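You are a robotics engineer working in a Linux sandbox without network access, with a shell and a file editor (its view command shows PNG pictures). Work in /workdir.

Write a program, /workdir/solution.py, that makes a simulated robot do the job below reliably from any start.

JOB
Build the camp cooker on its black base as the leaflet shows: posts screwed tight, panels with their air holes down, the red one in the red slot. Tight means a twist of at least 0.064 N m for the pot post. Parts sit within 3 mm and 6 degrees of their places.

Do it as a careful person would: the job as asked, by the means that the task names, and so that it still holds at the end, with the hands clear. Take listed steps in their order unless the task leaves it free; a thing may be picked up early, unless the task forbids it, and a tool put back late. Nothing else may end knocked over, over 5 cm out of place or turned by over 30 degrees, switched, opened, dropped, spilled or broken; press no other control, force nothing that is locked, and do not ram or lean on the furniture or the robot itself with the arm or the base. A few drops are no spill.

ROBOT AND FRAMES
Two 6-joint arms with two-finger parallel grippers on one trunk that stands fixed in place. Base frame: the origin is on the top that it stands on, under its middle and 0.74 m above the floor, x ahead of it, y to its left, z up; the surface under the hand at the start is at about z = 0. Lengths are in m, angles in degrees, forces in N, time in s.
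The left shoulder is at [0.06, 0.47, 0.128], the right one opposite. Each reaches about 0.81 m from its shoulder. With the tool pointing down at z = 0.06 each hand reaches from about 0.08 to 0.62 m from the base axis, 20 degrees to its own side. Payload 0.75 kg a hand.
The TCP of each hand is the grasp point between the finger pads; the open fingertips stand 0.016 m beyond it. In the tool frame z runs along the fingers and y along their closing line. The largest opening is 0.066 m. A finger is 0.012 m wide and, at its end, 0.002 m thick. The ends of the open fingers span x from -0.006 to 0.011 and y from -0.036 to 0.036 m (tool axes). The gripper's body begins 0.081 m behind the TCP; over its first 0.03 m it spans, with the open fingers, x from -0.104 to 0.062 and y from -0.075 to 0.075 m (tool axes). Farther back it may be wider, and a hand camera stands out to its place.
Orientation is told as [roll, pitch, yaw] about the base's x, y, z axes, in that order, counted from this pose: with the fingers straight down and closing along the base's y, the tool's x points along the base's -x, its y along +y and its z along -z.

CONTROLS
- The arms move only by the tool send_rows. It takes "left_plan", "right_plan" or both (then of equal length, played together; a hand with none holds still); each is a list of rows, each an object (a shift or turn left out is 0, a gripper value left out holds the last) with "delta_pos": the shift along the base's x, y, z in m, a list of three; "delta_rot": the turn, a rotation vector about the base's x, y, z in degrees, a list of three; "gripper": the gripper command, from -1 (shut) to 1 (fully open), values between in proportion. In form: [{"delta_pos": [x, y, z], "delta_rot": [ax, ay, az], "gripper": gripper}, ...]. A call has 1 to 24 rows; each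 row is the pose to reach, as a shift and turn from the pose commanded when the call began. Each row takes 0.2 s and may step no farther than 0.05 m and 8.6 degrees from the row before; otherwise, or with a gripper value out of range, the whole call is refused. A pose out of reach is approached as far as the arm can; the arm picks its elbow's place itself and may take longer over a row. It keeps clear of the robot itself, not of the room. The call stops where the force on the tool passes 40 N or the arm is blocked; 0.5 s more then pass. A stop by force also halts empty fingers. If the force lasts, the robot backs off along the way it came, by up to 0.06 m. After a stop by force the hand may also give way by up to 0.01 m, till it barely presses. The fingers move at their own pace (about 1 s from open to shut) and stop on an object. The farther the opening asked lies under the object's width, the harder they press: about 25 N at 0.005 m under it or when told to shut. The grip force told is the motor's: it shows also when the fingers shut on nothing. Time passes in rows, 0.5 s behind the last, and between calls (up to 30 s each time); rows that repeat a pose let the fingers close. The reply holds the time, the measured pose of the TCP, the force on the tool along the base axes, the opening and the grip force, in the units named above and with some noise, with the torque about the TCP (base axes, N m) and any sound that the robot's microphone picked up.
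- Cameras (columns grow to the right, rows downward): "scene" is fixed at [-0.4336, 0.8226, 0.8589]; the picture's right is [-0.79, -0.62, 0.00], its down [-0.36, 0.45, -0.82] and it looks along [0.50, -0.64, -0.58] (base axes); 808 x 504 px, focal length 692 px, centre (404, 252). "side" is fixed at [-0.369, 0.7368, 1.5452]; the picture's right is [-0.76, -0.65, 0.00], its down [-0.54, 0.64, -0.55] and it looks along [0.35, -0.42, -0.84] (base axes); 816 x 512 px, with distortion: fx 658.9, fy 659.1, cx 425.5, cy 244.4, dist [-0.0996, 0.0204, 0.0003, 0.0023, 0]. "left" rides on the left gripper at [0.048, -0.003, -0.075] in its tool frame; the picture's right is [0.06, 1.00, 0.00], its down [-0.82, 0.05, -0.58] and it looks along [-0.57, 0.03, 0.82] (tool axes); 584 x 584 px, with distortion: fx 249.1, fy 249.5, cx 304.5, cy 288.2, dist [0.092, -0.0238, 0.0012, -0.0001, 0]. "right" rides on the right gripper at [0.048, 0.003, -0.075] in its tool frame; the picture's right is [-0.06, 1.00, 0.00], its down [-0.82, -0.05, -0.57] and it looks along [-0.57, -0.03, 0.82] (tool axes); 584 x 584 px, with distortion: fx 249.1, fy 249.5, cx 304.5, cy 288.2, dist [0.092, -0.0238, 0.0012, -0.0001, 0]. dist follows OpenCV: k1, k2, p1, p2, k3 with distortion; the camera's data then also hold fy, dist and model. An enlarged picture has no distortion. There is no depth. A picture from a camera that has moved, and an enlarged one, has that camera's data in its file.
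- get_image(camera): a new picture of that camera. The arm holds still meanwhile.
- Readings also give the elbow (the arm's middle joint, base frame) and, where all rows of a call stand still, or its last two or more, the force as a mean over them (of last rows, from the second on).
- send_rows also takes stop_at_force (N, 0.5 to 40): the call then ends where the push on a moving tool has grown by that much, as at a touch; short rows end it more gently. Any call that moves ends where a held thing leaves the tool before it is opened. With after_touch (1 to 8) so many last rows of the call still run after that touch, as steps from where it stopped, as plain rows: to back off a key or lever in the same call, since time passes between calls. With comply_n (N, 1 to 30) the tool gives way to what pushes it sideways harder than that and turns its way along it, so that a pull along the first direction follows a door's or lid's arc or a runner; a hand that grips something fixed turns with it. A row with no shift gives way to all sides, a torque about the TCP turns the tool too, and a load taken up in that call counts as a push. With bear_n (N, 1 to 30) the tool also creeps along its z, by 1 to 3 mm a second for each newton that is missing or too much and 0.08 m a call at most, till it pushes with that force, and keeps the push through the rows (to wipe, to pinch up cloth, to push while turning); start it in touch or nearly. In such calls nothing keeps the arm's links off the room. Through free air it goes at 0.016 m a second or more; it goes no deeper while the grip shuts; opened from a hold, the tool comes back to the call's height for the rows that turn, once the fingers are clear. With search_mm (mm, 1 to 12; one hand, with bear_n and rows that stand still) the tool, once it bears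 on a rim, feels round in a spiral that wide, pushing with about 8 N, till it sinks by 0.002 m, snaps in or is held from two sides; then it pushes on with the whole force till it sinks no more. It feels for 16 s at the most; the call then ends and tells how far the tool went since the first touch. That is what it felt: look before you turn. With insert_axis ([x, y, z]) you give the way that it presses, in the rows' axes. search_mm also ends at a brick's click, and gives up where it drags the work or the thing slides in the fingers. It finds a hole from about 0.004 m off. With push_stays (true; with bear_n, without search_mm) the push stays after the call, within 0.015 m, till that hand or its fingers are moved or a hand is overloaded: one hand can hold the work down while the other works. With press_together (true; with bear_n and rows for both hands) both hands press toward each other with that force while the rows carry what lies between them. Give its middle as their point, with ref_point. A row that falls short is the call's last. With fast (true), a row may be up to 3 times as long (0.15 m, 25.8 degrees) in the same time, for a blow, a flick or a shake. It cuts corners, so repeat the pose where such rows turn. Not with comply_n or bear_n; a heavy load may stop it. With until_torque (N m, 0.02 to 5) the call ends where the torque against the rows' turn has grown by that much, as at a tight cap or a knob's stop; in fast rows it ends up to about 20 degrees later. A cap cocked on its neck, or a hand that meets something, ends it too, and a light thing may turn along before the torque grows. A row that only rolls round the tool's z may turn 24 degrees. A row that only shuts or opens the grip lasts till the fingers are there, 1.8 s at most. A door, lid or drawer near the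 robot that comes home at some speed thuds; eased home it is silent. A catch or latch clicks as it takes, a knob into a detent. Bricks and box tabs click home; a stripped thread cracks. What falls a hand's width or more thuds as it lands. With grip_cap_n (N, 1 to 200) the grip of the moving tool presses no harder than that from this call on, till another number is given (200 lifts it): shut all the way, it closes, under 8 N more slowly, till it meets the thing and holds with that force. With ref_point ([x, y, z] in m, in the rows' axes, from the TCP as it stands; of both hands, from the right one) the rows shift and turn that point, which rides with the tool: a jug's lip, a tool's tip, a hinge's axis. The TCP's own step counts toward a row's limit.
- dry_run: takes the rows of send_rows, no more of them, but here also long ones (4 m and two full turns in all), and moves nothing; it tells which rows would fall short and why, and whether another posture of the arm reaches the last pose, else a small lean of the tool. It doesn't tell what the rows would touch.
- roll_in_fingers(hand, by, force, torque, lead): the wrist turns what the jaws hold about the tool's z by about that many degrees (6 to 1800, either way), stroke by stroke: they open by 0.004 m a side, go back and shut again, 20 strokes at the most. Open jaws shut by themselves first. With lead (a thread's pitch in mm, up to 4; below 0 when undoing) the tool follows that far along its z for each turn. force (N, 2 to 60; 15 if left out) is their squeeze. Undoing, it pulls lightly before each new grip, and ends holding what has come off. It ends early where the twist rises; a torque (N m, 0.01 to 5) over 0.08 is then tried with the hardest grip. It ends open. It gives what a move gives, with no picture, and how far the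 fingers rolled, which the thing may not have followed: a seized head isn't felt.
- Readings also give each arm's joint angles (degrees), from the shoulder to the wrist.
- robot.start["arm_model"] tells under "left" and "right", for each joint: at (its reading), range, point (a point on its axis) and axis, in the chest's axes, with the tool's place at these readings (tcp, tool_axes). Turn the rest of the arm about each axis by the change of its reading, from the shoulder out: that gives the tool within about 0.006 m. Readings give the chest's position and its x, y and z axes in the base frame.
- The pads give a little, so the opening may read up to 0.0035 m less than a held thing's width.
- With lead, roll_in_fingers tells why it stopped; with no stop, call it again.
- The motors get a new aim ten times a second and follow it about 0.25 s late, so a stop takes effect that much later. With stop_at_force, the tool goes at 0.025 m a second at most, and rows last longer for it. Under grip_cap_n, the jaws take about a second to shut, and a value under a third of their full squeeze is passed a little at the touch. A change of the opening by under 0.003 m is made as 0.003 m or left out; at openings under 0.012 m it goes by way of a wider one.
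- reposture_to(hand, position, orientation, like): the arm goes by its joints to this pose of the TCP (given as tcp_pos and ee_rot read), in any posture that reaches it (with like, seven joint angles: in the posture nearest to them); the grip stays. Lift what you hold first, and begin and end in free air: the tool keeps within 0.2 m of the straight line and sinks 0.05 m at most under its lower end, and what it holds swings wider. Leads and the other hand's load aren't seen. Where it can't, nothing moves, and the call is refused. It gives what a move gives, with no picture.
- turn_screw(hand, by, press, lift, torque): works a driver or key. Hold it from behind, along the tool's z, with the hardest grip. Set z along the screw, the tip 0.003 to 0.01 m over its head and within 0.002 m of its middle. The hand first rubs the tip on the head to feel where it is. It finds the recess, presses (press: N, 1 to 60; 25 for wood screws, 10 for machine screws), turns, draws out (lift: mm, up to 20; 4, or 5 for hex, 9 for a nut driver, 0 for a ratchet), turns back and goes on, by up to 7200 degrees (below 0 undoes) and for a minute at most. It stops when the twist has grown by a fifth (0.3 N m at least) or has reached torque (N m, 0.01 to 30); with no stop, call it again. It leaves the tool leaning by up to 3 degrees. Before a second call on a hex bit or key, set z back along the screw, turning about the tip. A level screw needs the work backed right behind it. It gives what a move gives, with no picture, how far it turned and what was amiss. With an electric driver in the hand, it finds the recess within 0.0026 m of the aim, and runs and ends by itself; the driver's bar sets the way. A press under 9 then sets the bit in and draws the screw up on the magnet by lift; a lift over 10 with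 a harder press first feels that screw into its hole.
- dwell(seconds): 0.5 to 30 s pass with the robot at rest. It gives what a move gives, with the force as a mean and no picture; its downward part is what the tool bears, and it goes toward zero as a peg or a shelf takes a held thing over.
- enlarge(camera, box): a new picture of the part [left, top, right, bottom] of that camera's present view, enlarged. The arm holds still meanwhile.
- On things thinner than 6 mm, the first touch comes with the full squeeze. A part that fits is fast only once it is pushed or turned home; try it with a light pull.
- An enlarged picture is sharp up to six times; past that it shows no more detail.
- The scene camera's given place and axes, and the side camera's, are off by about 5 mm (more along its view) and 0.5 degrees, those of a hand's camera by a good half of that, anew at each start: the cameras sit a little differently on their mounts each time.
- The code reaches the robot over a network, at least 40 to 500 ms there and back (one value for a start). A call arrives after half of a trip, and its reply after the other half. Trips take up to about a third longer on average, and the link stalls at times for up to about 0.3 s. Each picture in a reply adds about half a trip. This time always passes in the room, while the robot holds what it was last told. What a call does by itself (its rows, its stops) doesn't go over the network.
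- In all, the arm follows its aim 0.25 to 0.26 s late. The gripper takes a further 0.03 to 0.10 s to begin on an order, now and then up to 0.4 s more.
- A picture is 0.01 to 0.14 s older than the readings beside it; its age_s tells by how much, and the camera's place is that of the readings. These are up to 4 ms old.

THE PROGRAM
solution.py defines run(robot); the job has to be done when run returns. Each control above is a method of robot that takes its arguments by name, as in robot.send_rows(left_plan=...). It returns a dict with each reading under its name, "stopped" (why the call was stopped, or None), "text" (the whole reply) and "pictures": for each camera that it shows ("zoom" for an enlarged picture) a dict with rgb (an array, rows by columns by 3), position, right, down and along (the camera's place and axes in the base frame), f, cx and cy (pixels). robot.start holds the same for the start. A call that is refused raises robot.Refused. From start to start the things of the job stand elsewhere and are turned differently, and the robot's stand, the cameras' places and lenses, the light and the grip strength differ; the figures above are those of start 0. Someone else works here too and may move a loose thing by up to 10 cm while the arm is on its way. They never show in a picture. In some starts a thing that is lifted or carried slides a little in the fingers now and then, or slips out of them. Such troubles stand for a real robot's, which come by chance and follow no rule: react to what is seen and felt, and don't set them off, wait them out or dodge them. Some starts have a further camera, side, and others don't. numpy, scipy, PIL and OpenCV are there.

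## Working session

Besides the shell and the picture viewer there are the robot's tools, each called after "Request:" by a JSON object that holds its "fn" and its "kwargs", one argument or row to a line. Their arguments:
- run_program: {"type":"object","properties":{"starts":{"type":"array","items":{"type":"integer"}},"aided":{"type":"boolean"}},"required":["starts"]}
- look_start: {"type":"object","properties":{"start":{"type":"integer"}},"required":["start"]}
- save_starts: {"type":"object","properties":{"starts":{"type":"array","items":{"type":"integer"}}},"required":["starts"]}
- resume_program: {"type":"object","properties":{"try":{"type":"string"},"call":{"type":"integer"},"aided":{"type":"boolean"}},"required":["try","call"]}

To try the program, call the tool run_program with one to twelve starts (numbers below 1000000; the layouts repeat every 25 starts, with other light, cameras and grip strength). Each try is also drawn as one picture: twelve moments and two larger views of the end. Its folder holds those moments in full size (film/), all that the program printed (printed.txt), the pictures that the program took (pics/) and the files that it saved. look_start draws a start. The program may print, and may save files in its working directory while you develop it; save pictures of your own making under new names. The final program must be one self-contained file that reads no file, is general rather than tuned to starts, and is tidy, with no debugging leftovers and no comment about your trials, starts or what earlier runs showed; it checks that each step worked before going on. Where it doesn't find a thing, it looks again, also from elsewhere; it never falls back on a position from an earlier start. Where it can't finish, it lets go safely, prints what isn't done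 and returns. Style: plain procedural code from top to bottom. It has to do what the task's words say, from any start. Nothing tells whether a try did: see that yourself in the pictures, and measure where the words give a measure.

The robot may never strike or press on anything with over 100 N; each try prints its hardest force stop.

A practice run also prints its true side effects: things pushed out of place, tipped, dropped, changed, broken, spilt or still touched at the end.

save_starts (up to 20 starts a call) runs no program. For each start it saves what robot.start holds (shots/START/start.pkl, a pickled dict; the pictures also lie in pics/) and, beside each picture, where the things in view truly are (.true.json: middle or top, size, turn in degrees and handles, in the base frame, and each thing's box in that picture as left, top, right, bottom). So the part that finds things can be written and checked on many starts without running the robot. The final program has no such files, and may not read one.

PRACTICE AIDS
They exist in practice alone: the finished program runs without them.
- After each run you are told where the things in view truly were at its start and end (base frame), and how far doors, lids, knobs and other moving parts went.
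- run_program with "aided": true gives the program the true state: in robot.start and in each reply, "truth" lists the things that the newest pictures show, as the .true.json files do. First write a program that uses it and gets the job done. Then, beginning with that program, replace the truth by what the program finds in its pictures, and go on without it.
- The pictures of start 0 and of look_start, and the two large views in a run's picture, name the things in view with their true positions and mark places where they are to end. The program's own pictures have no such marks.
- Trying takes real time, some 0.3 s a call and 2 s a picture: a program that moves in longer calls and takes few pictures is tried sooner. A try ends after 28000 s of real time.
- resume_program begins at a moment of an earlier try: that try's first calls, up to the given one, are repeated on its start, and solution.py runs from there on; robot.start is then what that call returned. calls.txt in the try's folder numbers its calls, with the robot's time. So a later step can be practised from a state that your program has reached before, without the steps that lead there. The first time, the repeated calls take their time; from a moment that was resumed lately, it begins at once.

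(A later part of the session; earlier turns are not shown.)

```bash
cd /workdir && cat src/40_cal.py src/50_plan.py
```

```text
# ---------------------------------------------------------------- calibration


def recalibrate(arm):
    """Fits the arm's unknowns to its sightings of the base and of its own fingers; the first arm also places the base."""
    def base_at(x):
        return cell.base @ shift(*x[24:26]) @ spin(x[26]) if len(x) > 24 else cell.base

    def errors(x):
        mount, base = true_mount(arm, x[:24]), base_at(x)
        parts = [x[:24] / arm.doubt, untwist(inv(arm.mount_seen.pose) @ arm.mount @ inv(mount)) @ arm.mount_seen.weight]
        for seen in arm.sightings:
            camera = true_tool(arm, seen.joints, x[:24], seen.torques) @ mount
            miss = untwist(inv(seen.base) @ inv(camera) @ base) @ seen.weight
            parts.append(miss / (1 + miss @ miss / 60) ** 0.25 if len(arm.sightings) > 4 else miss)
        return np.concatenate(parts)
    x = np.r_[arm.unknowns, np.zeros(3 if arm.sightings and not cell.anchored else 0)]
    for _ in range(15):
        values, slopes = jacobian(errors, x)
        step = np.linalg.lstsq(slopes, values, rcond=None)[0]
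        x = x - step
        if np.abs(step).max() < 1e-4:
            break
    arm.unknowns, cell.base = x[:24], base_at(x)


def weight_of(fit, floor):
    return np.linalg.cholesky(inv(fit.covariance + np.diag(floor ** 2)))


def calibrate_mount(arm):
    """Finds how the camera sits on the hand from the fingers at two openings."""
    views = []
    for width in (0.03, WIDEST):
        set_opening(arm, width)
        set_opening(arm, width)
        view = look(arm, apply(true_tool(arm), [(0, y, z) for y in (-0.04, 0.04) for z in (-0.015, 0.03)]))
        view.camera = arm.mount
        edges = [moved(shift(y=side * width / 2), FINGERS[side].edges) for side in (1, -1)]
        views.append((view, shape("finger", edges)))
    pose, doubt = np.eye(4), spread(3, 0.25)
    for view, fingers in views:
        if view is views[0][0]:
            pose = search_pose([view], fingers, pose, spread(8, 6, 9, 0, 0, 0), blur=3)
        fit = fit_pose([view], fingers, pose, doubt, prior=np.eye(4))
        pose = fit.pose
        if fit.share > 0.6:
            arm.mount_seen = SimpleNamespace(pose=fit.pose, weight=weight_of(fit, spread(0.15, 0.02)))
    if arm.mount_seen is None:
        raise Trouble("the %s camera does not show its fingers" % arm.hand)
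    recalibrate(arm)


def top_view(view, centre, z, half, step=MM):
    """The picture as it would look from straight above on the plane at height z; rows run along x."""
    offsets = np.arange(-half, half + step / 2, step)
    x, y = np.meshgrid(centre[0] + offsets, centre[1] + offsets, indexing="ij")
    points = np.stack([x, y, np.full_like(x, z)], -1)
    return sample(view.image, pixels(view, apply(inv(view.camera), points))), points


def find_base(view):
    """The base anywhere under the camera, as this view's uncalibrated place has it; None if it is not there."""
    image, points = top_view(view, view.tool[:2, 3], MAT + 0.02, 0.3)
    ridges = cv2.morphologyEx(image.max(2), cv2.MORPH_TOPHAT, np.ones((7, 7), np.uint8))
    ridges = cv2.GaussianBlur(ridges / (ridges + 25), (0, 0), 1.5)
    candidates = []
    for angle in np.arange(-30, 30, 3) * DEG:
        pattern = np.zeros((201, 201), np.float32)
        marks = np.round(apply(spin(angle), BASE.edges[:, :3]) / MM).astype(int) + 100
        pattern[marks[:, 0], marks[:, 1]] = 1
        match = cv2.matchTemplate(ridges, cv2.GaussianBlur(pattern, (0, 0), 2.5), cv2.TM_CCOEFF)
        _, merit, _, (column, row) = cv2.minMaxLoc(match)
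        candidates.append((merit, angle, row + 100, column + 100))
    _, angle, row, column = max(candidates)
    pose = shift(*points[row, column, :2], MAT) @ spin(angle)
    pose = search_pose([view], BASE, pose, spread(8, 8, 16, 8, 8, 4), tries=6000)
    slot = line((-SLOT_RADIUS, -0.03, 0.02), (-SLOT_RADIUS, 0.03, 0.02), 20)[:, :3]
    reds = [redness(view, apply(pose @ spin(k * 60 * DEG), slot)) for k in range(6)]
    pose = pose @ spin(np.argmax(reds) * 60 * DEG)
    fit = fit_pose([view], BASE, pose, spread(10, 4), reaches=(4, 3, 2, 2))
    return fit if fit.share > 0.6 and fit.count > 150 and max(reds) > 0.25 else None


def note_sighting(view, fit):
    arm = view.arm
    arm.sightings.append(SimpleNamespace(joints=view.joints, torques=weight_torques(arm, view.joints),
                                         base=inv(view.camera) @ fit.pose, weight=weight_of(fit, spread(0.12, 0.04))))
    recalibrate(arm)
    place_view(view)


def base_outline():
    return apply(cell.base, circle(0.092, 0.02, 12)[:, :3])


def viewpoint(target, heading, distance, lean=0.0, bank=0.0):
    """A hand pose from which the target shows in the middle of the picture's free half."""
    pose = hand_pose((0, 0, 0), heading, lean, bank)
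    return shift(*(target - apply(pose, CAMERA + [-0.1 * distance, 0, distance]))) @ pose


def within_reach(arm, pose, pivot, elbow=32):
    """The pose, swung about the pivot toward the shoulder or away from it as little as the arm needs."""
    axis = np.cross([0, 0, 1], unit((pivot - arm.shoulder) * [1, 1, 0]))
    for angle in sorted(range(-50, 51, 2), key=abs):
        swung = shift(*pivot) @ frame(turn(axis * angle * DEG)) @ shift(*-pivot) @ pose
        if posture(arm, swung, elbow) is not None:
            return swung
    raise Trouble("the %s hand cannot reach %s" % (arm.hand, pivot.round(3)))


def locate_base(arm):
    """Looks for the base from above, and sets the world frame by it if that is not yet done."""
    side = np.sign(arm.shoulder[1])
    first = np.array([0.33, 0.0, MAT]) if cell.base is None else cell.base[:3, 3]
    for offset in ((0, 0), (0.03, 0.08 * side), (-0.06, 0), (0.06, 0), (0, -0.08 * side), (0, 0.18 * side)):
        target = first + np.r_[offset, 0]
        travel(arm, within_reach(arm, viewpoint(target, bearing(target - arm.shoulder), 0.32), target))
        view = look(arm)
        fit = find_base(view)
        if fit is not None:
            if cell.base is None:
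                middle = apply(fit.pose, [0, 0, 0.02])
                cell.base = shift(middle[0], middle[1], MAT) @ spin(bearing(fit.pose[:3, 0]))
            return note_sighting(view, fit)
    raise Trouble("the base was not found")


def calibrate_arm(arm):
    """Sights the base from several postures to learn where the hand really is."""
    if cell.anchored:
        arm.doubt[:6] = spread(15, 15, 4, 0.8, 0.8, 1.5)
    calibrate_mount(arm)
    locate_base(arm)
    side = np.sign(arm.shoulder[1])
    for heading, distance, lean, bank in ((0, 0.2, 10, 0), (60, 0.22, 0, 10), (120, 0.24, 0, 15), (30, 0.32, 40, 0),
                                          (-30, 0.3, 40, 0), (-60, 0.22, 5, -10), (-120, 0.24, 0, -15)):
        centre = apply(cell.base, [0, 0, 0.02])
        pose = viewpoint(centre, bearing(centre - arm.shoulder) + side * heading * DEG, distance, lean * DEG, side * bank * DEG)
        travel(arm, within_reach(arm, pose, centre))
        view = look(arm, base_outline(), margin=25 if len(arm.sightings) < 4 else 8)
        guess = search_pose([view], BASE, cell.base, spread(14, 14, 10, 3, 3, 3) / len(arm.sightings) ** 0.5, blur=2, tries=4000)
        fit = fit_pose([view], BASE, guess, spread(10, 4), reaches=(5, 3, 2, 2))
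        if fit.share > 0.6:
            note_sighting(view, fit)
    if len(arm.sightings) < 5:
        raise Trouble("the %s camera saw too little of the base" % arm.hand)
    cell.anchored = True


# ---------------------------------------------------------------- grips


def pinch(point, heading=0.0, lean=0.0):
    """The tool's pose that has the middle of its pads on the point (millimetres, degrees)."""
    return hand_pose(np.array(point) * MM, heading * DEG, lean * DEG) @ shift(*-PAD)


def handling(thing, turns, grips, footprint, width, clear, entry, slack=4.0, leeway=2.5, squeeze=200):
    """How a kind of part is handled; lengths are in millimetres.

    turns: in how many turns about its axis it looks the same. grips: (tool pose, cost) in its frame.
    footprint: upright bars (end, end, radius, top) that enclose it. width, clear: the opening that holds it and the one
    that passes round it. entry: how far above its seat it first meets it. slack: how far beside its seat it may be let go.
    leeway: how far beside its seat it may stay.
    """
    vars(thing).update(turns=turns, grips=grips, width=width * MM, clear=clear * MM, entry=entry * MM, slack=slack * MM,
                       leeway=leeway * MM, squeeze=squeeze, top=footprint[0][3] * MM,
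                       height=max(bar[3] for bar in footprint) * MM,
                       footprint=[(np.r_[a, top] * MM, np.r_[b, top] * MM, r * MM) for a, b, r, top in footprint])


def disc(radius, top):
    return (0, 0), (0, 0), radius, top


def leaning(z, leans, offsets=(0,)):
    return [(pinch((x, 0, z), 0, lean), 0.06 * abs(lean) + 0.1 * abs(x)) for lean in leans for x in offsets]


def wall_grips(radius, z, azimuths, leans):
    return [(spin(azimuth * DEG) @ pinch((radius, 0, z), heading, lean), 0.08 * abs(lean))
            for azimuth in azimuths for heading in (90, -90) for lean in leans]


def facing_handle(grips):
    """Makes a grip on the pot the dearer the farther it has the camera from the handle, by which the pot's turn is seen."""
    return [(grip, cost + 40 * norm((apply(grip, CAMERA) - POT.handle[1])[:2])) for grip, cost in grips]


TABS = [(*apply(spin(k * DEG), [(52, -9, 0), (52, 9, 0)])[:, :2], 1.5, 22) for k in (60, 180, 300)]
handling(POST, 24, leaning(56, (0, 10, 16, 22, 30)), [disc(7.5, 70), disc(3, 83)], width=14.5, clear=36, entry=5.5)
handling(PAN, 72, wall_grips(33, 11.5, [0], (-5, 0, 5)), [disc(34, 16)], width=1.3, clear=18, entry=4.5, slack=2.2)
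handling(STOVE, 24, leaning(23, (-18, -12, 0, 12, 18)), [disc(29.5, 44)], width=58, clear=66, entry=14, slack=1.4,
         leeway=1.5, squeeze=12)
handling(COVER, 24, leaning(11, (0, 10, 20)), [disc(18.5, 2), disc(6, 17)], width=12, clear=26, entry=5, slack=1.8, leeway=2.1)
handling(RING, 3, wall_grips(51.8, 13.5, [60], (-12, 0, 12)), [disc(56, 4)] + TABS, width=2.6, clear=18, entry=13.5)
handling(TALL_PANEL, 2, leaning(77, (0, 10, 20, 30)), [((-37, 0), (37, 0), 1.2, 85)], width=2, clear=22, entry=12)
handling(RED_PANEL, 2, leaning(40, (0, 10, 20, 30), (0, -10, -20)), [((-37, 0), (37, 0), 1.2, 45)], width=2, clear=18, entry=8)
handling(POT, 1, facing_handle(wall_grips(40.3, 58, range(-120, 121, 30), (-12, 0, 12))),
         [disc(41, 70), ((-41, 0), (-66, 0), 3, 62)], width=1.5, clear=20, entry=19, slack=1.2, leeway=1.5)
handling(LID, 24, leaning(23, (-25, 0, 15, 20, 25, 35)), [disc(43, 12), disc(9, 30)], width=17, clear=36, entry=8, slack=1.6, leeway=1.9)
BASE.footprint = [(np.array([0, 0, 0.011]), np.array([0, 0, 0.011]), 0.1)] + [
    (*apply(spin(k * 60 * DEG), [(SLOT_RADIUS, -0.037, 0.022), (SLOT_RADIUS, 0.037, 0.022)]), 0.006) for k in range(6)]


def hand_points(opening):
    """Points all over the fingers, the gripper's body and its camera, in the tool's frame."""
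    levels = np.array([(16.6, -1.5, 9, 2), (0, -7, 12, 8), (-20, -15, 17, 19), (-40, -23, 22, 27), (-48, -26, 30, 28),
                       (-60, -29, 33, 29)]) * MM
    points = []
    for z in np.linspace(levels[-1, 0], levels[0, 0], 14):
        low, high, thick = (np.interp(-z, -levels[:, 0], levels[:, k]) for k in (1, 2, 3))
        points += [(x, side * (opening / 2 + y), z) for x in np.linspace(low, high, 7) for y in np.linspace(0, thick, 4)
                   for side in (1, -1)]
    camera = [CAMERA + (x, y, 0.003) for x in (-0.015, 0, 0.015) for y in (-0.018, 0, 0.018)]
    return np.r_[points, BODY, camera]


def obstacles(but=None):
    """The upright bars that enclose the known parts, the held one and this one left out."""
    placed = [(part.thing, pose_of(part)) for part in cell.parts
              if part is not but and part.pose is not None and part.carrier in (None, "base")]
    placed.append((BASE, cell.base))
    return [(apply(pose, a), apply(pose, b), r) for thing, pose in placed for a, b, r in thing.footprint]


def clearances(points, bars):
    """How near the points come to the robot's trunk and to each bar."""
    rooms = [norm(points[:, :2], axis=1).min() - TRUNK]
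    for a, b, radius in bars:
        along, offsets = (b - a)[:2], points[:, :2] - a[:2]
        offsets = offsets - np.clip(offsets @ along / (along @ along + 1e-12), 0, 1)[:, None] * along
        rooms.append(np.maximum(np.hypot(*offsets.T) - radius, points[:, 2] - max(a[2], b[2])).min())
    return np.array(rooms)


def awkwardness(arm, tool, points, bars):
    """A cost of working at this pose: a stretched or a folded arm, little room, a far-turned wrist."""
    wrist = apply(tool, [0, 0, -0.2]) + [0, 0, 0.035] - arm.shoulder
    stretch = max(0.0, norm(wrist) - 0.572) / 0.01 + max(0.0, 0.24 - norm(wrist), 0.14 - shoulder_room(arm, tool)) / 0.02
    if stretch > 3.5:
        return np.inf
    crowding = np.exp(np.minimum(-clearances(apply(tool, points), bars) / 0.004, 4)).sum()
    return stretch ** 2 + 12 * crowding + abs(wrap(bearing(-tool[:3, 0]) - bearing(wrist))) / np.pi


def best_turn(arm, thing, pose, grip, points, bars):
    """Among the turns in which the thing looks the same, the pose that suits the grip best, and its cost."""
    bars = [bar for bar in bars if norm((bar[0] - pose[:3, 3])[:2]) < 0.16 + bar[2]]
    poses = [pose @ spin(2 * np.pi * k / thing.turns) for k in range(thing.turns)]
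    costs = [awkwardness(arm, option @ grip, points, bars) for option in poses]
    for k in np.argsort(costs)[:12]:
        if costs[k] < np.inf and all(posture(arm, shift(z=z) @ poses[k] @ grip) is not None for z in (0, 0.035)):
            return poses[k], costs[k]
    return pose, np.inf


def plan_move(part, seat, arms):
    """The arm and grip that take the part from where it is to the seat (base frame), or None."""
    thing, bars, plans = part.thing, obstacles(but=part), []
    taking, leaving = hand_points(thing.clear), hand_points(min(thing.width + 0.008, WIDEST))
    for arm in arms:
        for grip, cost in thing.grips:
            start, first = best_turn(arm, thing, pose_of(part), grip, taking, bars)
            if first < np.inf:
                end, second = best_turn(arm, thing, cell.base @ seat, grip, leaving, bars)
                plans.append(SimpleNamespace(arm=arm, grip=grip, start=start, seat=inv(cell.base) @ end, cost=cost + first + second))
    return min((plan for plan in plans if plan.cost < np.inf), key=lambda plan: plan.cost, default=None)


def plan_wedge(part, seat):
    """The arm and the grip, by the fingertips and a little askew, for the top of a panel that stands in its slot."""
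    bars, points, plans = obstacles(but=part), hand_points(part.thing.clear), []
    for lean, bank, x in itertools.product(range(-30, 31, 10), range(-16, 17, 8), (0, -20)):
        grip = hand_pose((x * MM, 0, part.thing.top - 0.002), 6 * DEG, lean * DEG, bank * DEG) @ shift(*-PAD)
        for arm in cell.arms:
            pose, cost = best_turn(arm, part.thing, cell.base @ seat, grip, points, bars)
            cost += 0.06 * abs(lean) + 0.4 * abs(bank) + 0.1 * abs(x)
            plans.append(SimpleNamespace(arm=arm, grip=grip, seat=inv(cell.base) @ pose, cost=cost))
    if min(plan.cost for plan in plans) == np.inf:
        raise Trouble("no hand can reach the %s in its slot" % part.thing.name)
    return min(plans, key=lambda plan: plan.cost)


def aloft(arm, tool):
    """The pose raised till the hand and what it holds pass over everything."""
    points = [apply(part.pose, part.thing.points * [1, 1, 0]) for part in cell.parts if part.carrier == arm.hand]
    points = apply(tool, np.concatenate(points + [[(0, 0, TIP)]]))
    lowest = points[points[:, 2].argmin()]
    tops = [max(a[2], b[2]) for a, b, _ in obstacles()] if cell.base is not None else []
    rise = max(0.0, max(tops + [MAT + TALL_PANEL.height]) + 0.02 - lowest[2])
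    raised = shift(z=rise) @ tool
    return raised if posture(arm, raised) is not None else within_reach(arm, raised, lowest + [0, 0, rise], elbow=22)


def carry(arm, goal):
    """Goes up, across and down to the goal."""
    here = true_tool(arm)
    if norm(gap(here, goal)[:2]) < 0.015 and norm(gap(here, goal)[3:]) < 20 * DEG:
        return travel(arm, goal)
    stops = [stop for stop, end in ((aloft(arm, here), here), (aloft(arm, goal), goal)) if stop[2, 3] > end[2, 3] + 0.003]
    travel(arm, *stops, goal)


def park(arm):
    side = np.sign(arm.shoulder[1])
    carry(arm, hand_pose((0.30, 0.36 * side, 0.22), -side * 30 * DEG))


def take_turn(arm):
    """Gets the other arm out of this one's way."""
    for other in cell.arms:
        if other is not arm and true_tool(other)[1, 3] * np.sign(other.shoulder[1]) < 0.3:
            park(other)
```

```bash
cd /workdir && cat src/55_find.py src/70_job.py
```

```text
# ---------------------------------------------------------------- finding the parts

BENCH = (0.08, 0.5), (-0.47, 0.52)
RACK_PITCH = 0.045


def panel_sketch(panel, bright, half):
    """A panel from afar: its top edge shines as a broad stripe."""
    edges = [line((-0.033, side * half, panel.top), (0.033, side * half, panel.top), 20, -side * bright) for side in (1, -1)]
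    edges += [line((x, 0, 0.014), (x, 0, panel.top - 0.005), 10) for x in (-0.038, 0.038)]
    return shape(panel.name, edges)


SKETCHES = {"tall panel": panel_sketch(TALL_PANEL, 1, 0.003), "red panel": panel_sketch(RED_PANEL, 0, 0.002)}


def nearest_views(views, point, count):
    """The views that have the point in their picture, the nearest first."""
    views = [view for view in views if in_picture(view, pixels(view, apply(inv(view.camera), point)), -30)]
    return sorted(views, key=lambda view: norm(view.camera[:3, 3] - point))[:count]


def scan(views, thing, centre, reach):
    """Upright poses within reach of the centre at which the views show edges like the thing's, the best first."""
    sketch, side, found = SKETCHES.get(thing.name, thing), 0.048, []
    grid = np.array([(x, y, 0) for x in np.arange(0, side, 0.004) for y in np.arange(0, side, 0.004)])
    for corner in [(x, y, MAT) for x in np.arange(*BENCH[0], side) for y in np.arange(*BENCH[1], side)]:
        middle = corner + grid.mean(0)
        near = nearest_views(views, middle, 4) if norm((middle - centre)[:2]) < reach else []
        for yaw in np.arange(0, 180, 10) * DEG if thing.turns == 2 else [0.0]:
            poses, merit = np.tile(spin(yaw), (len(grid), 1, 1)), np.zeros(len(grid))
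            poses[:, :3, 3] = corner + grid
            for view in near:
                edges = own_edges(sketch, apply(spin(-yaw), view.camera[:3, 3] - middle))
                merit += np.maximum(agreement(view, poses, edges[::len(edges) // 40 + 1], 1.6), 0) ** 2
            found += [(merit[k], poses[k]) for k in np.argsort(-merit)[:4] if merit[k] > 0]
    return [pose for _, pose in sorted(found, key=lambda entry: -entry[0])]


def likeness(views, thing, pose):
    """How well the views bear the pose out, from 0 to 1."""
    if thing.turns == 2:
        top_edge = apply(pose, line((-0.03, 0, thing.top - 0.002), (0.03, 0, thing.top - 0.002), 15)[:, :3])
        if (max(redness(view, top_edge) for view in views) > 0.4) != (thing is RED_PANEL):
            return 0.0
    shown = [(view, showing(view, thing, pose)) for view in views]
    total = sum(len(edges) * agreement(view, pose[None], edges, 0.8)[0] for view, edges in shown if len(edges))
    return total / (sum(len(edges) for _, edges in shown) + 15)


def examine(views, thing, pose, racked=False):
    """Works a rough pose out fully. Gives its likeness, which counts more for a panel in line with the others, and the pose."""
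    views, pivot = nearest_views(views, pose[:3, 3], 3), shift(z=thing.top)
    if not views:
        return 0.0, pose
    if thing.turns == 2:
        span = spread(2, 11, 3, 7, 1, 1.5) if racked else spread(18, 5, 3, 7, 2, 7)
    else:
        span = spread(7, 7, 9, *[7 if thing.top > 0.04 else 16] * 2, 0)
    pose = search_pose(views, thing, pose, span, 1.3, 3000, pivot)
    if thing.turns in (1, 3):
        turned = [pose @ spin(yaw) for yaw in np.arange(0, 360 / thing.turns, 3) * DEG]
        pose = max(turned, key=lambda option: likeness(views, thing, option))
    pose = fit_pose(views, thing, pose, loose_doubt(thing), (3, 2, 2), pivot=pivot).pose
    return likeness(views, thing, pose) * (1.5 if racked else 1), pose


def loose_doubt(thing):
    return spread(4, 4, 3, 4, 4, 4 if thing.turns < 6 else 0.01)


def is_free(thing, pose):
    """Whether a thing at this pose would stand clear of the base and of the parts already known."""
    a, b, radius = thing.footprint[0]
    return clearances(apply(pose, np.linspace(a, b, 5)) * [1, 1, 0], obstacles()).min() > max(radius - 0.012, 0.008)


def beside_panels():
    """Where a panel would stand in the racks next to those of the loose panels that are known."""
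    loose = [part.pose for part in cell.parts if part.thing.turns == 2 and part.pose is not None and part.carrier is None]
    return [pose @ shift(y=side * RACK_PITCH) for pose in loose for side in (1, -1)]


def find(views, thing, last=None):
    """Gives poses to the missing parts of one kind, as far as the views show them; with a last pose, only round that."""
    missing = [part for part in cell.parts if part.thing is thing and part.pose is None]
    if not missing:
        return
    rough, examined = scan(views, thing, *((np.zeros(3), 1.0) if last is None else (last[:3, 3], 0.17))), {}
    for part in missing:
        chosen = []
        for pose in rough:
            if len(chosen) < 6 and all(norm((pose - other)[:2, 3]) > 0.025 for other in chosen) and is_free(thing, pose):
                chosen.append(pose)
        likely = ([] if last is None else [last]) + (beside_panels() if thing.turns == 2 else [])
        for k, pose in enumerate(likely + chosen):
            if pose.tobytes() not in examined and is_free(thing, pose):
                examined[pose.tobytes()] = examine(views, thing, pose, thing.turns == 2 and k < len(likely))
        merit, pose = max((entry for entry in examined.values() if is_free(thing, entry[1])),
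                          key=lambda entry: entry[0], default=(0, None))
        if merit < {"post": 0.3, "tall panel": 0.3, "red panel": 0.18}.get(thing.name, 0.38):
            return
        if thing.turns == 2:
            top = apply(pose, [0, 0, thing.top])
            pose = shift(top[0], top[1], MAT) @ spin(bearing(pose[:3, 0]))
        part.pose, part.carrier = pose, None


def look_down(arm, spot, swing=0.0):
    """A wide picture of the mat round the spot."""
    target = np.r_[spot[:2], MAT]
    carry(arm, within_reach(arm, viewpoint(target, bearing(target - arm.shoulder) + swing, 0.32, -10 * DEG), target))
    return look(arm)


def survey(arm, swing=0.0):
    """Pictures of this arm's half of the mat."""
    side = np.sign(arm.shoulder[1])
    take_turn(arm)
    set_opening(arm, WIDEST)
    return [look_down(arm, (x, y * side), swing) for x, y in ((0.2, 0.08), (0.36, 0.15), (0.36, 0.34), (0.19, 0.34))]


def look_for(part, last=None):
    """Looks for a part round the place where it was last, then all over the mat from new sides."""
    part.pose, part.carrier = None, None
    if last is not None:
        spot = last[:3, 3]
        arm = min(cell.arms, key=lambda arm: norm(arm.shoulder - spot))
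        take_turn(arm)
        set_opening(arm, WIDEST)
        find([look_down(arm, spot, swing * DEG) for swing in (-40, 0, 40)], part.thing, last)
    for swing in (25, -25):
        if part.pose is None:
            find([view for arm in cell.arms for view in survey(arm, swing * DEG)], part.thing)
    if part.pose is None:
        raise Trouble("the %s was not found" % part.thing.name)


# ---------------------------------------------------------------- the job

THREAD = 0.004
KIT = [RING, POT, LID, STOVE, PAN, COVER] + [POST] * 3 + [TALL_PANEL] * 5 + [RED_PANEL]


def stud(angle):
    return spin(angle * DEG) @ shift(STUD_RADIUS, 0, PLATE + THREAD)


def slot(angle):
    return spin(angle * DEG) @ shift(SLOT_RADIUS, 0, PLATE) @ spin(90 * DEG)


def prepare(robot):
    """Calibrates both arms on the base and finds the parts."""
    cell.robot, cell.base, cell.anchored = robot, None, False
    cell.parts = [SimpleNamespace(thing=thing, pose=None, carrier=None, seat=None, tries=0) for thing in KIT]
    cell.left, cell.right = cell.arms = [new_arm(robot.start, hand) for hand in ("left", "right")]
    take_reading(robot.start)
    views = []
    for arm in cell.arms:
        arm.lens = make_view(arm, robot.start["pictures"][arm.hand])
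    for arm in (cell.right, cell.left):
        take_turn(arm)
        calibrate_arm(arm)
        views += survey(arm)
    for thing in {thing.name: thing for thing in KIT}.values():
        find(views, thing)


def relay_plan(part, seat):
    """Where no one arm can do the move: the best first leg to an empty slot, from which the other arm can go on."""
    before, options = (part.pose, part.carrier), []
    for stopover in [slot(angle) for angle in range(0, 360, 60)] if part.thing.turns == 2 else []:
        if all(other.seat is None or norm((other.seat - stopover)[:3, 3]) > 0.01 for other in cell.parts):
            first = plan_move(part, stopover, cell.arms)
            part.pose, part.carrier = stopover, "base"
            second = first and plan_move(part, seat, cell.arms)
            part.pose, part.carrier = before
            options += [(first.cost + second.cost, first)] if second else []
    if not options:
        raise Trouble("no hand can bring the %s to its seat" % part.thing.name)
    return min(options, key=lambda option: option[0])[1]


def let_go(plan, part):
    """Frees the hand after a mishap; what is still in the fingers is first stood back where it was taken. Gives its last pose."""
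    arm, last = plan.arm, pose_of(part)
    if part.carrier == arm.hand and arm.opening > 0.4 * MM:
        last = plan.start
        carry(arm, shift(z=0.03) @ plan.gripped)
        settle(arm, shift(z=0.03) @ plan.gripped)
        creep(arm, plan.gripped, learn=0)
    part.pose, part.carrier = None, None
    set_opening(arm, min(WIDEST, arm.opening + 0.016))
    carry(arm, aloft(arm, true_tool(arm)))
    return last


def recover(plan, part):
    """Lets go and finds the part again, at its seat or wherever else it has got to."""
    arm, thing, last = plan.arm, part.thing, let_go(plan, part)
    for place in (cell.base @ plan.seat, last):
        if part.pose is None and norm((last - place)[:2, 3]) < 0.02 and floor_under(place[:3, 3]) > MAT:
            views = []
            for _ in range(2):
                step_aside(arm, apply(place, [0, 0, thing.top]))
                sight_base(arm)
                pose = sight_standing(arm, thing, place, 8, views, 0.7)
            if pose is not None:
                part.pose, part.carrier = inv(cell.base) @ pose, "base"
    if part.pose is None:
        look_for(part, last)


def fit_part(thing, seat, host=None):
    """Brings a loose part of this kind to its seat (base frame); on a host it follows the host's real place most of the way."""
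    loose = [part for part in cell.parts if part.thing is thing and part.seat is None]
    part = min(loose, key=lambda part: np.inf if part.pose is None else norm(gap(pose_of(part), cell.base)[:2]))
    aim = seat
    if host is not None:
        under = next(other for other in cell.parts if other.thing is host)
        aim = shift(*0.7 * apply(under.pose, [0, 0, host.top])[:2]) @ seat
    if thing is RED_PANEL:
        aim = seat @ shift(z=0.008) @ frame(turn([6 * DEG, 0, 0])) @ shift(z=-0.004)
    if part.pose is None:
        look_for(part)
    for part.tries in range(9):
        direct = plan_move(part, aim, cell.arms)
        plan = direct or relay_plan(part, aim)
        try:
            take(plan, part)
            put(plan, part)
            release(plan, part)
            is_seated(plan.arm, part, seat if direct else plan.seat)
        except Trouble as trouble:
            print(trouble)
            recover(plan, part)
        if part.carrier == "base" and sits_well(part, seat) and (thing.turns != 2 or stand_panel(part, seat)):
            part.seat = seat
            return
    raise Trouble("the %s would not stay in its seat" % thing.name)


def check_panels():
    """Looks at every panel again and stands those upright that have come to lean, till a whole round needs no touch."""
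    panels, untouched = [part for part in cell.parts if part.thing.turns == 2 and part.seat is not None], 0
    for part in panels * 8:
        plan = plan_wedge(part, part.seat)
        take_turn(plan.arm)
        set_opening(plan.arm, part.thing.clear)
        carry(plan.arm, shift(z=0.035) @ cell.base @ plan.seat @ plan.grip)
        seated = is_seated(plan.arm, part, part.seat)
        untouched = untouched + 1 if seated and stands_firm(part, part.seat, 2.8 * MM) else 0
        if untouched == len(panels):
            return
        if not (seated and stand_panel(part, part.seat)):
            break
    raise Trouble("a panel does not stand upright in its slot")


def screw_post(angle):
    screw(next(part for part in cell.parts if part.seat is not None and np.allclose(part.seat, stud(angle))))


STEPS = [("post at %d degrees" % angle, fit_part, POST, stud(angle)) for angle in (-120, 0, 120)]
STEPS += [("tightening the post at %d degrees" % angle, screw_post, angle) for angle in (-120, 0, 120)]
STEPS += [("pan", fit_part, PAN, shift(z=PLATE)),
          ("stove", fit_part, STOVE, shift(z=PLATE + 0.0024), PAN),
          ("cover", fit_part, COVER, shift(z=PLATE + 0.0424), STOVE),
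          ("ring", fit_part, RING, shift(z=PLATE + 0.07))]
STEPS += [("tall panel at %d degrees" % angle, fit_part, TALL_PANEL, slot(angle)) for angle in (-60, -120, 0, 60, 120)]
STEPS += [("red panel", fit_part, RED_PANEL, slot(180)),
          ("standing the panels upright", check_panels),
          ("pot", fit_part, POT, shift(z=PLATE + 0.074) @ spin(90 * DEG)),
          ("lid", fit_part, LID, shift(z=PLATE + 0.1368), POT),
          ("the last look at the panels", check_panels)]


def run(robot):
    steps = list(STEPS)
    try:
        prepare(robot)
        while steps:
            _, action, *arguments = steps[0]
            action(*arguments)
            steps.pop(0)
    except (Trouble, robot.Refused) as trouble:
        print("Stopped: %s. Not done: %s." % (trouble, ", ".join(step[0] for step in steps)))
    for arm in cell.arms:
        park(arm)
```

```bash
cd /workdir && cat src/60_move.py
```

```text
# ---------------------------------------------------------------- taking and putting


def sight_base(arm):
    """Notes where the base is now; it slides a little when it is worked on."""
    view = look(arm, base_outline(), margin=4)
    for span, tries, share, count in ((spread(4, 4, 0.5, 0, 0, 3), 800, 0.55, 25), (spread(40, 40, 0.5, 0, 0, 15), 15000, 0.75, 60)):
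        guess = search_pose([view], BASE, cell.base, span, 2, tries)
        fit = fit_pose([view], BASE, guess, spread(2, 2, 1, 0.3, 0.3, 1), reaches=(5, 3, 2, 2))
        if fit.share > share and fit.count > count:
            cell.base = shift(*fit.pose[:3, 3]) @ spin(bearing(fit.pose[:3, 0]))
            return


def sight_standing(arm, thing, pose, off, views, least=0.55):
    """Adds a close view of a part that should stand within so many millimetres of the pose. Gives its pose, or None."""
    views.append(look(arm, apply(pose, thing.points), margin=25))
    pivot, doubt, prior = shift(z=thing.top), loose_doubt(thing), None
    if thing.turns != 2:
        span = spread(off + 4, off + 4, 3 * len(views), 2 + off / 2, 2 + off / 2, (4 + 2 * off) * (thing.turns < 6))
    elif len(views) > 1:
        span = spread(off + 3, off + 8, 7, 8, 10, 2 + off)
    else:
        pivot, span = shift(z=0.005), spread(3 + 1.5 * off, 1.5 * off, 0, 8, 0, 1 + off)
        doubt, prior = span + spread(0.3, 0.15), pose
    fits = []
    while len(fits) < 3 and all(fit.share < 0.8 for fit in fits):
        guess = search_pose(views, thing, pose, span, (2, 3, 1.5)[len(fits)], 6000, pivot)
        fits.append(fit_pose(views, thing, guess, doubt, (6, 4, 3, 2), prior, pivot))
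    best = max(fits, key=lambda fit: fit.share)
    return best.pose if best.share > (least if prior is None else max(least, 0.66)) else None


def step_aside(arm, target):
    """Moves the camera to see the target from another side."""
    ahead, now = bearing(target - arm.shoulder), bearing(-true_tool(arm)[:3, 0])
    heading = ahead - np.copysign(60 * DEG, wrap(now - ahead))
    carry(arm, aloft(arm, within_reach(arm, viewpoint(target, heading, 0.16, 10 * DEG), target)))


def check_grip(arm, thing):
    if cell.reading[arm.hand + "_finger_force"] < 3:
        take_reading(cell.robot.dwell(seconds=1.5))
    if not max(0.4 * MM, thing.width - 0.005) < arm.opening < thing.width + 0.003:
        raise Lost("the %s is not in the fingers" % thing.name)


def sight_held(arm, part):
    """Notes how the part sits in the fingers, where it may have slid. Tells whether it showed."""
    thing = part.thing
    check_grip(arm, thing)
    view = look(arm, apply(pose_of(part), thing.points))
    pose, pivot = view.tool @ part.pose, inv(part.pose) @ shift(*PAD)
    play = spread(1, 0.4, 1, 0.3, 2, 0.5) if thing.turns == 2 else spread(1.5, 1, 1.5, 3, 3, 2)
    best = fit_pose([view], thing, pose, play, (5, 4, 3, 2), pivot=pivot)
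    least, margin, good = (0.66, 0.025, 0.96) if thing.turns == 2 else (0.6, 0.08, 0.8)
    for span, enough in ((play * [3, 2, 3, 1, 2, 1], good), (play * [5, 2, 8, 2, 8, 2], 0.8)):
        if best.share < enough:
            guess = search_pose([view], thing, pose, span, 1.5, 5000, pivot)
            fit = fit_pose([view], thing, guess, span, (4, 3, 2), pose, pivot)
            best = fit if fit.share > max(least, best.share + margin) else best
    if best.share > 0.5:
        part.pose = inv(view.tool) @ best.pose
    return best.share > 0.5


def clear_of(thing, grip):
    """How far above the grip the fingertips are clear of the part."""
    return max(0.03, thing.height + 0.014 - apply(grip, [0, 0, TIP])[2])


def take(plan, part):
    """Grips the part and lifts it clear."""
    arm, thing, pose = plan.arm, part.thing, plan.start
    lift = shift(z=clear_of(thing, plan.grip))
    take_turn(arm)
    set_opening(arm, thing.clear)
    goal = pose @ plan.grip
    for _ in range(3):
        carry(arm, lift @ goal)
        pose = sight_standing(arm, thing, pose, 4, [])
        if pose is None:
            raise Lost("the %s is not where it was" % thing.name)
        part.pose, part.carrier = pose, None
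        if thing.turns == 2:
            pose = righted(pose @ shift(z=thing.top - 0.015)) @ shift(z=0.015 - thing.top)
        goal = pose @ plan.grip
        if norm(gap(true_tool(arm), goal)[:2]) < 0.005:
            break
    creep(arm, goal, learn=0.5)
    settle(arm, goal)
    x, y, z = apply(inv(true_tool(arm)) @ goal, PAD) - PAD
    if norm([x, y, z]) > 0.005:
        creep(arm, lift @ goal)
        raise Trouble("the fingers did not get round the %s" % thing.name)
    plan.start, plan.gripped = part.pose, true_tool(arm)
    set_opening(arm, 0, grip_cap_n=thing.squeeze)
    part.pose, part.carrier = shift(x, 0, z) @ inv(plan.grip), arm.hand
    check_grip(arm, thing)
    creep(arm, shift(z=0.03) @ goal, pace=0.008)
    sight_held(arm, part)


def off_seat(thing, pose, seat):
    """How far beside and above its seat a part is: a panel by its foot, a round part by its rim."""
    mark = [0, 0, 0.005 if thing.turns == 2 else thing.top]
    offset = apply(pose, mark) - apply(seat, mark)
    return norm(offset[:2]), offset[2]


def put(plan, part):
    """Sets the held part into its seat. Where it lands on a rim it is lifted and tried again, a little to one side."""
    arm, thing = plan.arm, part.thing

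    def goal(height, aside=(0, 0)):
        return shift(*aside, height) @ cell.base @ plan.seat @ inv(part.pose)
    hover, blocked = thing.entry + 0.005, 0
    carry(arm, goal(thing.entry + 0.016))
    for attempt in range(16):
        sight_base(arm)
        if not (sight_held(arm, part) or sight_held(arm, part)):
            raise Trouble("the %s does not show in the fingers" % thing.name)
        aside = 0.0007 * max(0, blocked - 1) ** 0.5 * spin(2.4 * blocked)[:2, 0]
        creep(arm, goal(hover, aside), learn=0.6)
        settle(arm, goal(hover, aside), part.pose[:3, 3], 1.3 * MM, 2)
        if thing.entry > 0.01 and hover > thing.entry:
            creep(arm, goal(thing.entry - 0.007, aside), learn=0)
        if off_seat(thing, pose_of(part), cell.base @ plan.seat)[1] < thing.entry - 0.002 or thing.entry < 0.01:
            creep(arm, goal(-0.002, aside), learn=0)
            short = off_seat(thing, pose_of(part), cell.base @ plan.seat)[1]
            if 1.2 * MM < short < 0.5 * thing.entry:
                creep(arm, goal(-0.002 - short, aside), learn=0)
        sight_held(arm, part)
        beside, above = off_seat(thing, pose_of(part), cell.base @ plan.seat)
        if above > max(0.0034, 0.3 * thing.entry):
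            blocked, hover = blocked + 1, thing.entry + 0.005
        elif beside > thing.slack + 0.1 * MM * attempt:
            hover = 0.005
        else:
            return
        creep(arm, goal(hover + 0.003, aside), learn=0.6)
    raise Trouble("the %s did not go into its seat" % thing.name)


def release(plan, part):
    """Takes the push off, opens the fingers and draws them away."""
    arm, thing = plan.arm, part.thing
    creep(arm, shift(z=0.001) @ true_tool(arm), learn=0)
    here = true_tool(arm)
    part.pose, part.carrier = inv(cell.base) @ pose_of(part), "base"
    set_opening(arm, min(WIDEST, thing.width + 0.012))
    creep(arm, shift(z=clear_of(thing, plan.grip)) @ here, pace=0.008)


def sits_well(part, seat):
    """Whether the part is in its seat; a panel may still lean there."""
    thing = part.thing
    beside, above = off_seat(thing, part.pose, seat)
    turned = abs(wrap(bearing(part.pose[:3, 0]) - bearing(seat[:3, 0]), 2 * np.pi / thing.turns)) * (thing.turns < 6)
    upright = tilt_of(part.pose) < (8 if thing.turns == 2 else 5) * DEG
    return beside < min(thing.leeway + 0.2 * MM * part.tries, 2.7 * MM) and abs(above) < 2.3 * MM and turned < 3.5 * DEG and upright


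def is_seated(arm, part, seat):
    """Sights the part on the base and tells whether it sits as it should; in doubt it looks from a second side too."""
    thing, views = part.thing, []
    expected = seat if thing.turns == 2 else righted(part.pose @ shift(z=thing.top)) @ shift(z=-thing.top)
    for off in (0, 6):
        if views:
            step_aside(arm, apply(cell.base @ expected, [0, 0, thing.top]))
        sight_base(arm)
        pose = sight_standing(arm, thing, cell.base @ expected, off, views)
        if pose is not None:
            part.pose = inv(cell.base) @ pose
            if sits_well(part, seat):
                return True
    if pose is None:
        raise Lost("the %s does not show in its seat" % thing.name)
    return False


def stands_firm(part, seat, within):
    """Whether a panel is upright in its slot; a tall one only stays so if it also sits there corner to corner."""
    lean = apply(inv(seat) @ part.pose, [0, 0, part.thing.top])[1]
    askew = abs(wrap(bearing(part.pose[:3, 0]) - bearing(seat[:3, 0]), np.pi))
    return abs(lean) < within and (askew > 0.3 * DEG or part.thing is RED_PANEL)


def wedge(part, seat):
    """Stands a panel upright: it is loose in its slot, so its top is pinched a little askew and let go till it stays."""
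    thing = part.thing
    plan = plan_wedge(part, seat)
    arm, top = plan.arm, [0, 0, thing.top]
    take_turn(arm)
    set_opening(arm, thing.clear)
    astride = shift(*(apply(part.pose, top) - apply(seat, top)) / 2) @ plan.seat @ plan.grip
    carry(arm, shift(z=0.025) @ cell.base @ astride)
    sight_base(arm)
    creep(arm, cell.base @ astride, learn=0.5)
    against = np.zeros(3)
    for attempt in range(14):
        settle(arm, cell.base @ shift(*against) @ plan.seat @ plan.grip, PAD, 0.9 * MM, 4)
        set_opening(arm, 0, grip_cap_n=thing.squeeze)
        set_opening(arm, thing.clear)
        sight_base(arm)
        pose = sight_standing(arm, thing, cell.base @ seat, 0, [])
        if pose is None:
            break
        part.pose = inv(cell.base) @ pose
        if stands_firm(part, seat, min(1.4 + 0.2 * attempt, 2.8) * MM):
            break
        against = np.clip(against + 0.5 * MM * unit(apply(seat, top) - apply(part.pose, top)) * [1, 1, 0], -3 * MM, 3 * MM)
    creep(arm, shift(z=0.03) @ true_tool(arm), pace=0.008)
    return arm


def stand_panel(part, seat):
    """Sees to it that a panel in its slot stands upright. Tells whether it does."""
    for _ in range(3):
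        if not stands_firm(part, seat, 2.8 * MM) and not is_seated(wedge(part, seat), part, seat):
            return False
    return stands_firm(part, seat, 2.8 * MM)


# ---------------------------------------------------------------- screwing

STROKE = 310 * DEG


def screwing_grip(arm, part, roll):
    """The hand upright on the post, its wrist rolled so far clockwise from the middle."""
    spot = np.r_[apply(cell.base, part.seat[:3, 3])[:2], cell.base[2, 3] + PLATE + 0.058]
    joints = posture(arm, hand_pose(spot, bearing(spot - arm.shoulder)) @ shift(*-PAD), elbow=16)
    if joints is None:
        raise Trouble("the %s hand cannot reach the post" % arm.hand)
    return hand_pose(spot, bearing(spot - arm.shoulder)) @ spin(roll - joints[5] * arm.clockwise) @ shift(*-PAD)


def roll_to(arm, part, roll, step=22 * DEG, **options):
    """Rolls the hand round the post. Tells whether it got there."""
    first, path = arm.joints[5] * arm.clockwise, [arm.joints]
    for angle in np.linspace(first, roll, int(abs(roll - first) / step) + 2)[1:]:
        path.append(solve_joints(arm, screwing_grip(arm, part, angle), path[-1]))
    return send_path(arm, path[1:], 0.5 * ("until_torque" not in options), fast=step > 8 * DEG, **options)


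def grip_post(arm, part, roll):
    """Opens, rolls back and takes the post anew in the middle of the pads."""
    set_opening(arm, 0.03)
    roll_to(arm, part, roll)
    sight_base(arm)
    settle(arm, screwing_grip(arm, part, roll), PAD, 1.5 * MM, 2)
    set_opening(arm, 0, grip_cap_n=POST.squeeze)
    check_grip(arm, POST)


def over_post(arm, part, roll):
    grip = screwing_grip(arm, part, roll)
    return within_reach(arm, shift(z=0.048) @ grip, apply(shift(z=0.048) @ grip, PAD), elbow=24)


def screw(part):
    """Screws a post that stands on its stud down, stroke by stroke, till the fingers slip on it."""
    spot = pose_of(part)[:3, 3]
    arm = min(cell.arms, key=lambda arm: norm(arm.shoulder + arm.unknowns[:3] - spot))
    take_turn(arm)
    set_opening(arm, 0.03)
    carry(arm, over_post(arm, part, 0))
    if not is_seated(arm, part, part.seat):
        raise Trouble("the post does not stand on its stud")
    carry(arm, over_post(arm, part, 0))
    creep(arm, screwing_grip(arm, part, 0))
    tight = False
    for _ in range(12):
        grip_post(arm, part, -STROKE / 2)
        if roll_to(arm, part, STROKE / 2, until_torque=0.08):
            continue
        grip_post(arm, part, -25 * DEG)
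        roll_to(arm, part, 25 * DEG, 5 * DEG, until_torque=0.25)
        tight = cell.reading[arm.hand + "_moment"][2] > 0.09 and arm.opening > POST.width - 0.0015
        if tight:
            break
    set_opening(arm, 0.03)
    creep(arm, over_post(arm, part, arm.joints[5] * arm.clockwise), pace=0.008)
    part.pose = shift(z=-THREAD) @ part.seat
    if not (tight and is_seated(arm, part, shift(z=-THREAD) @ part.seat)):
        raise Trouble("the post did not get tight")
```

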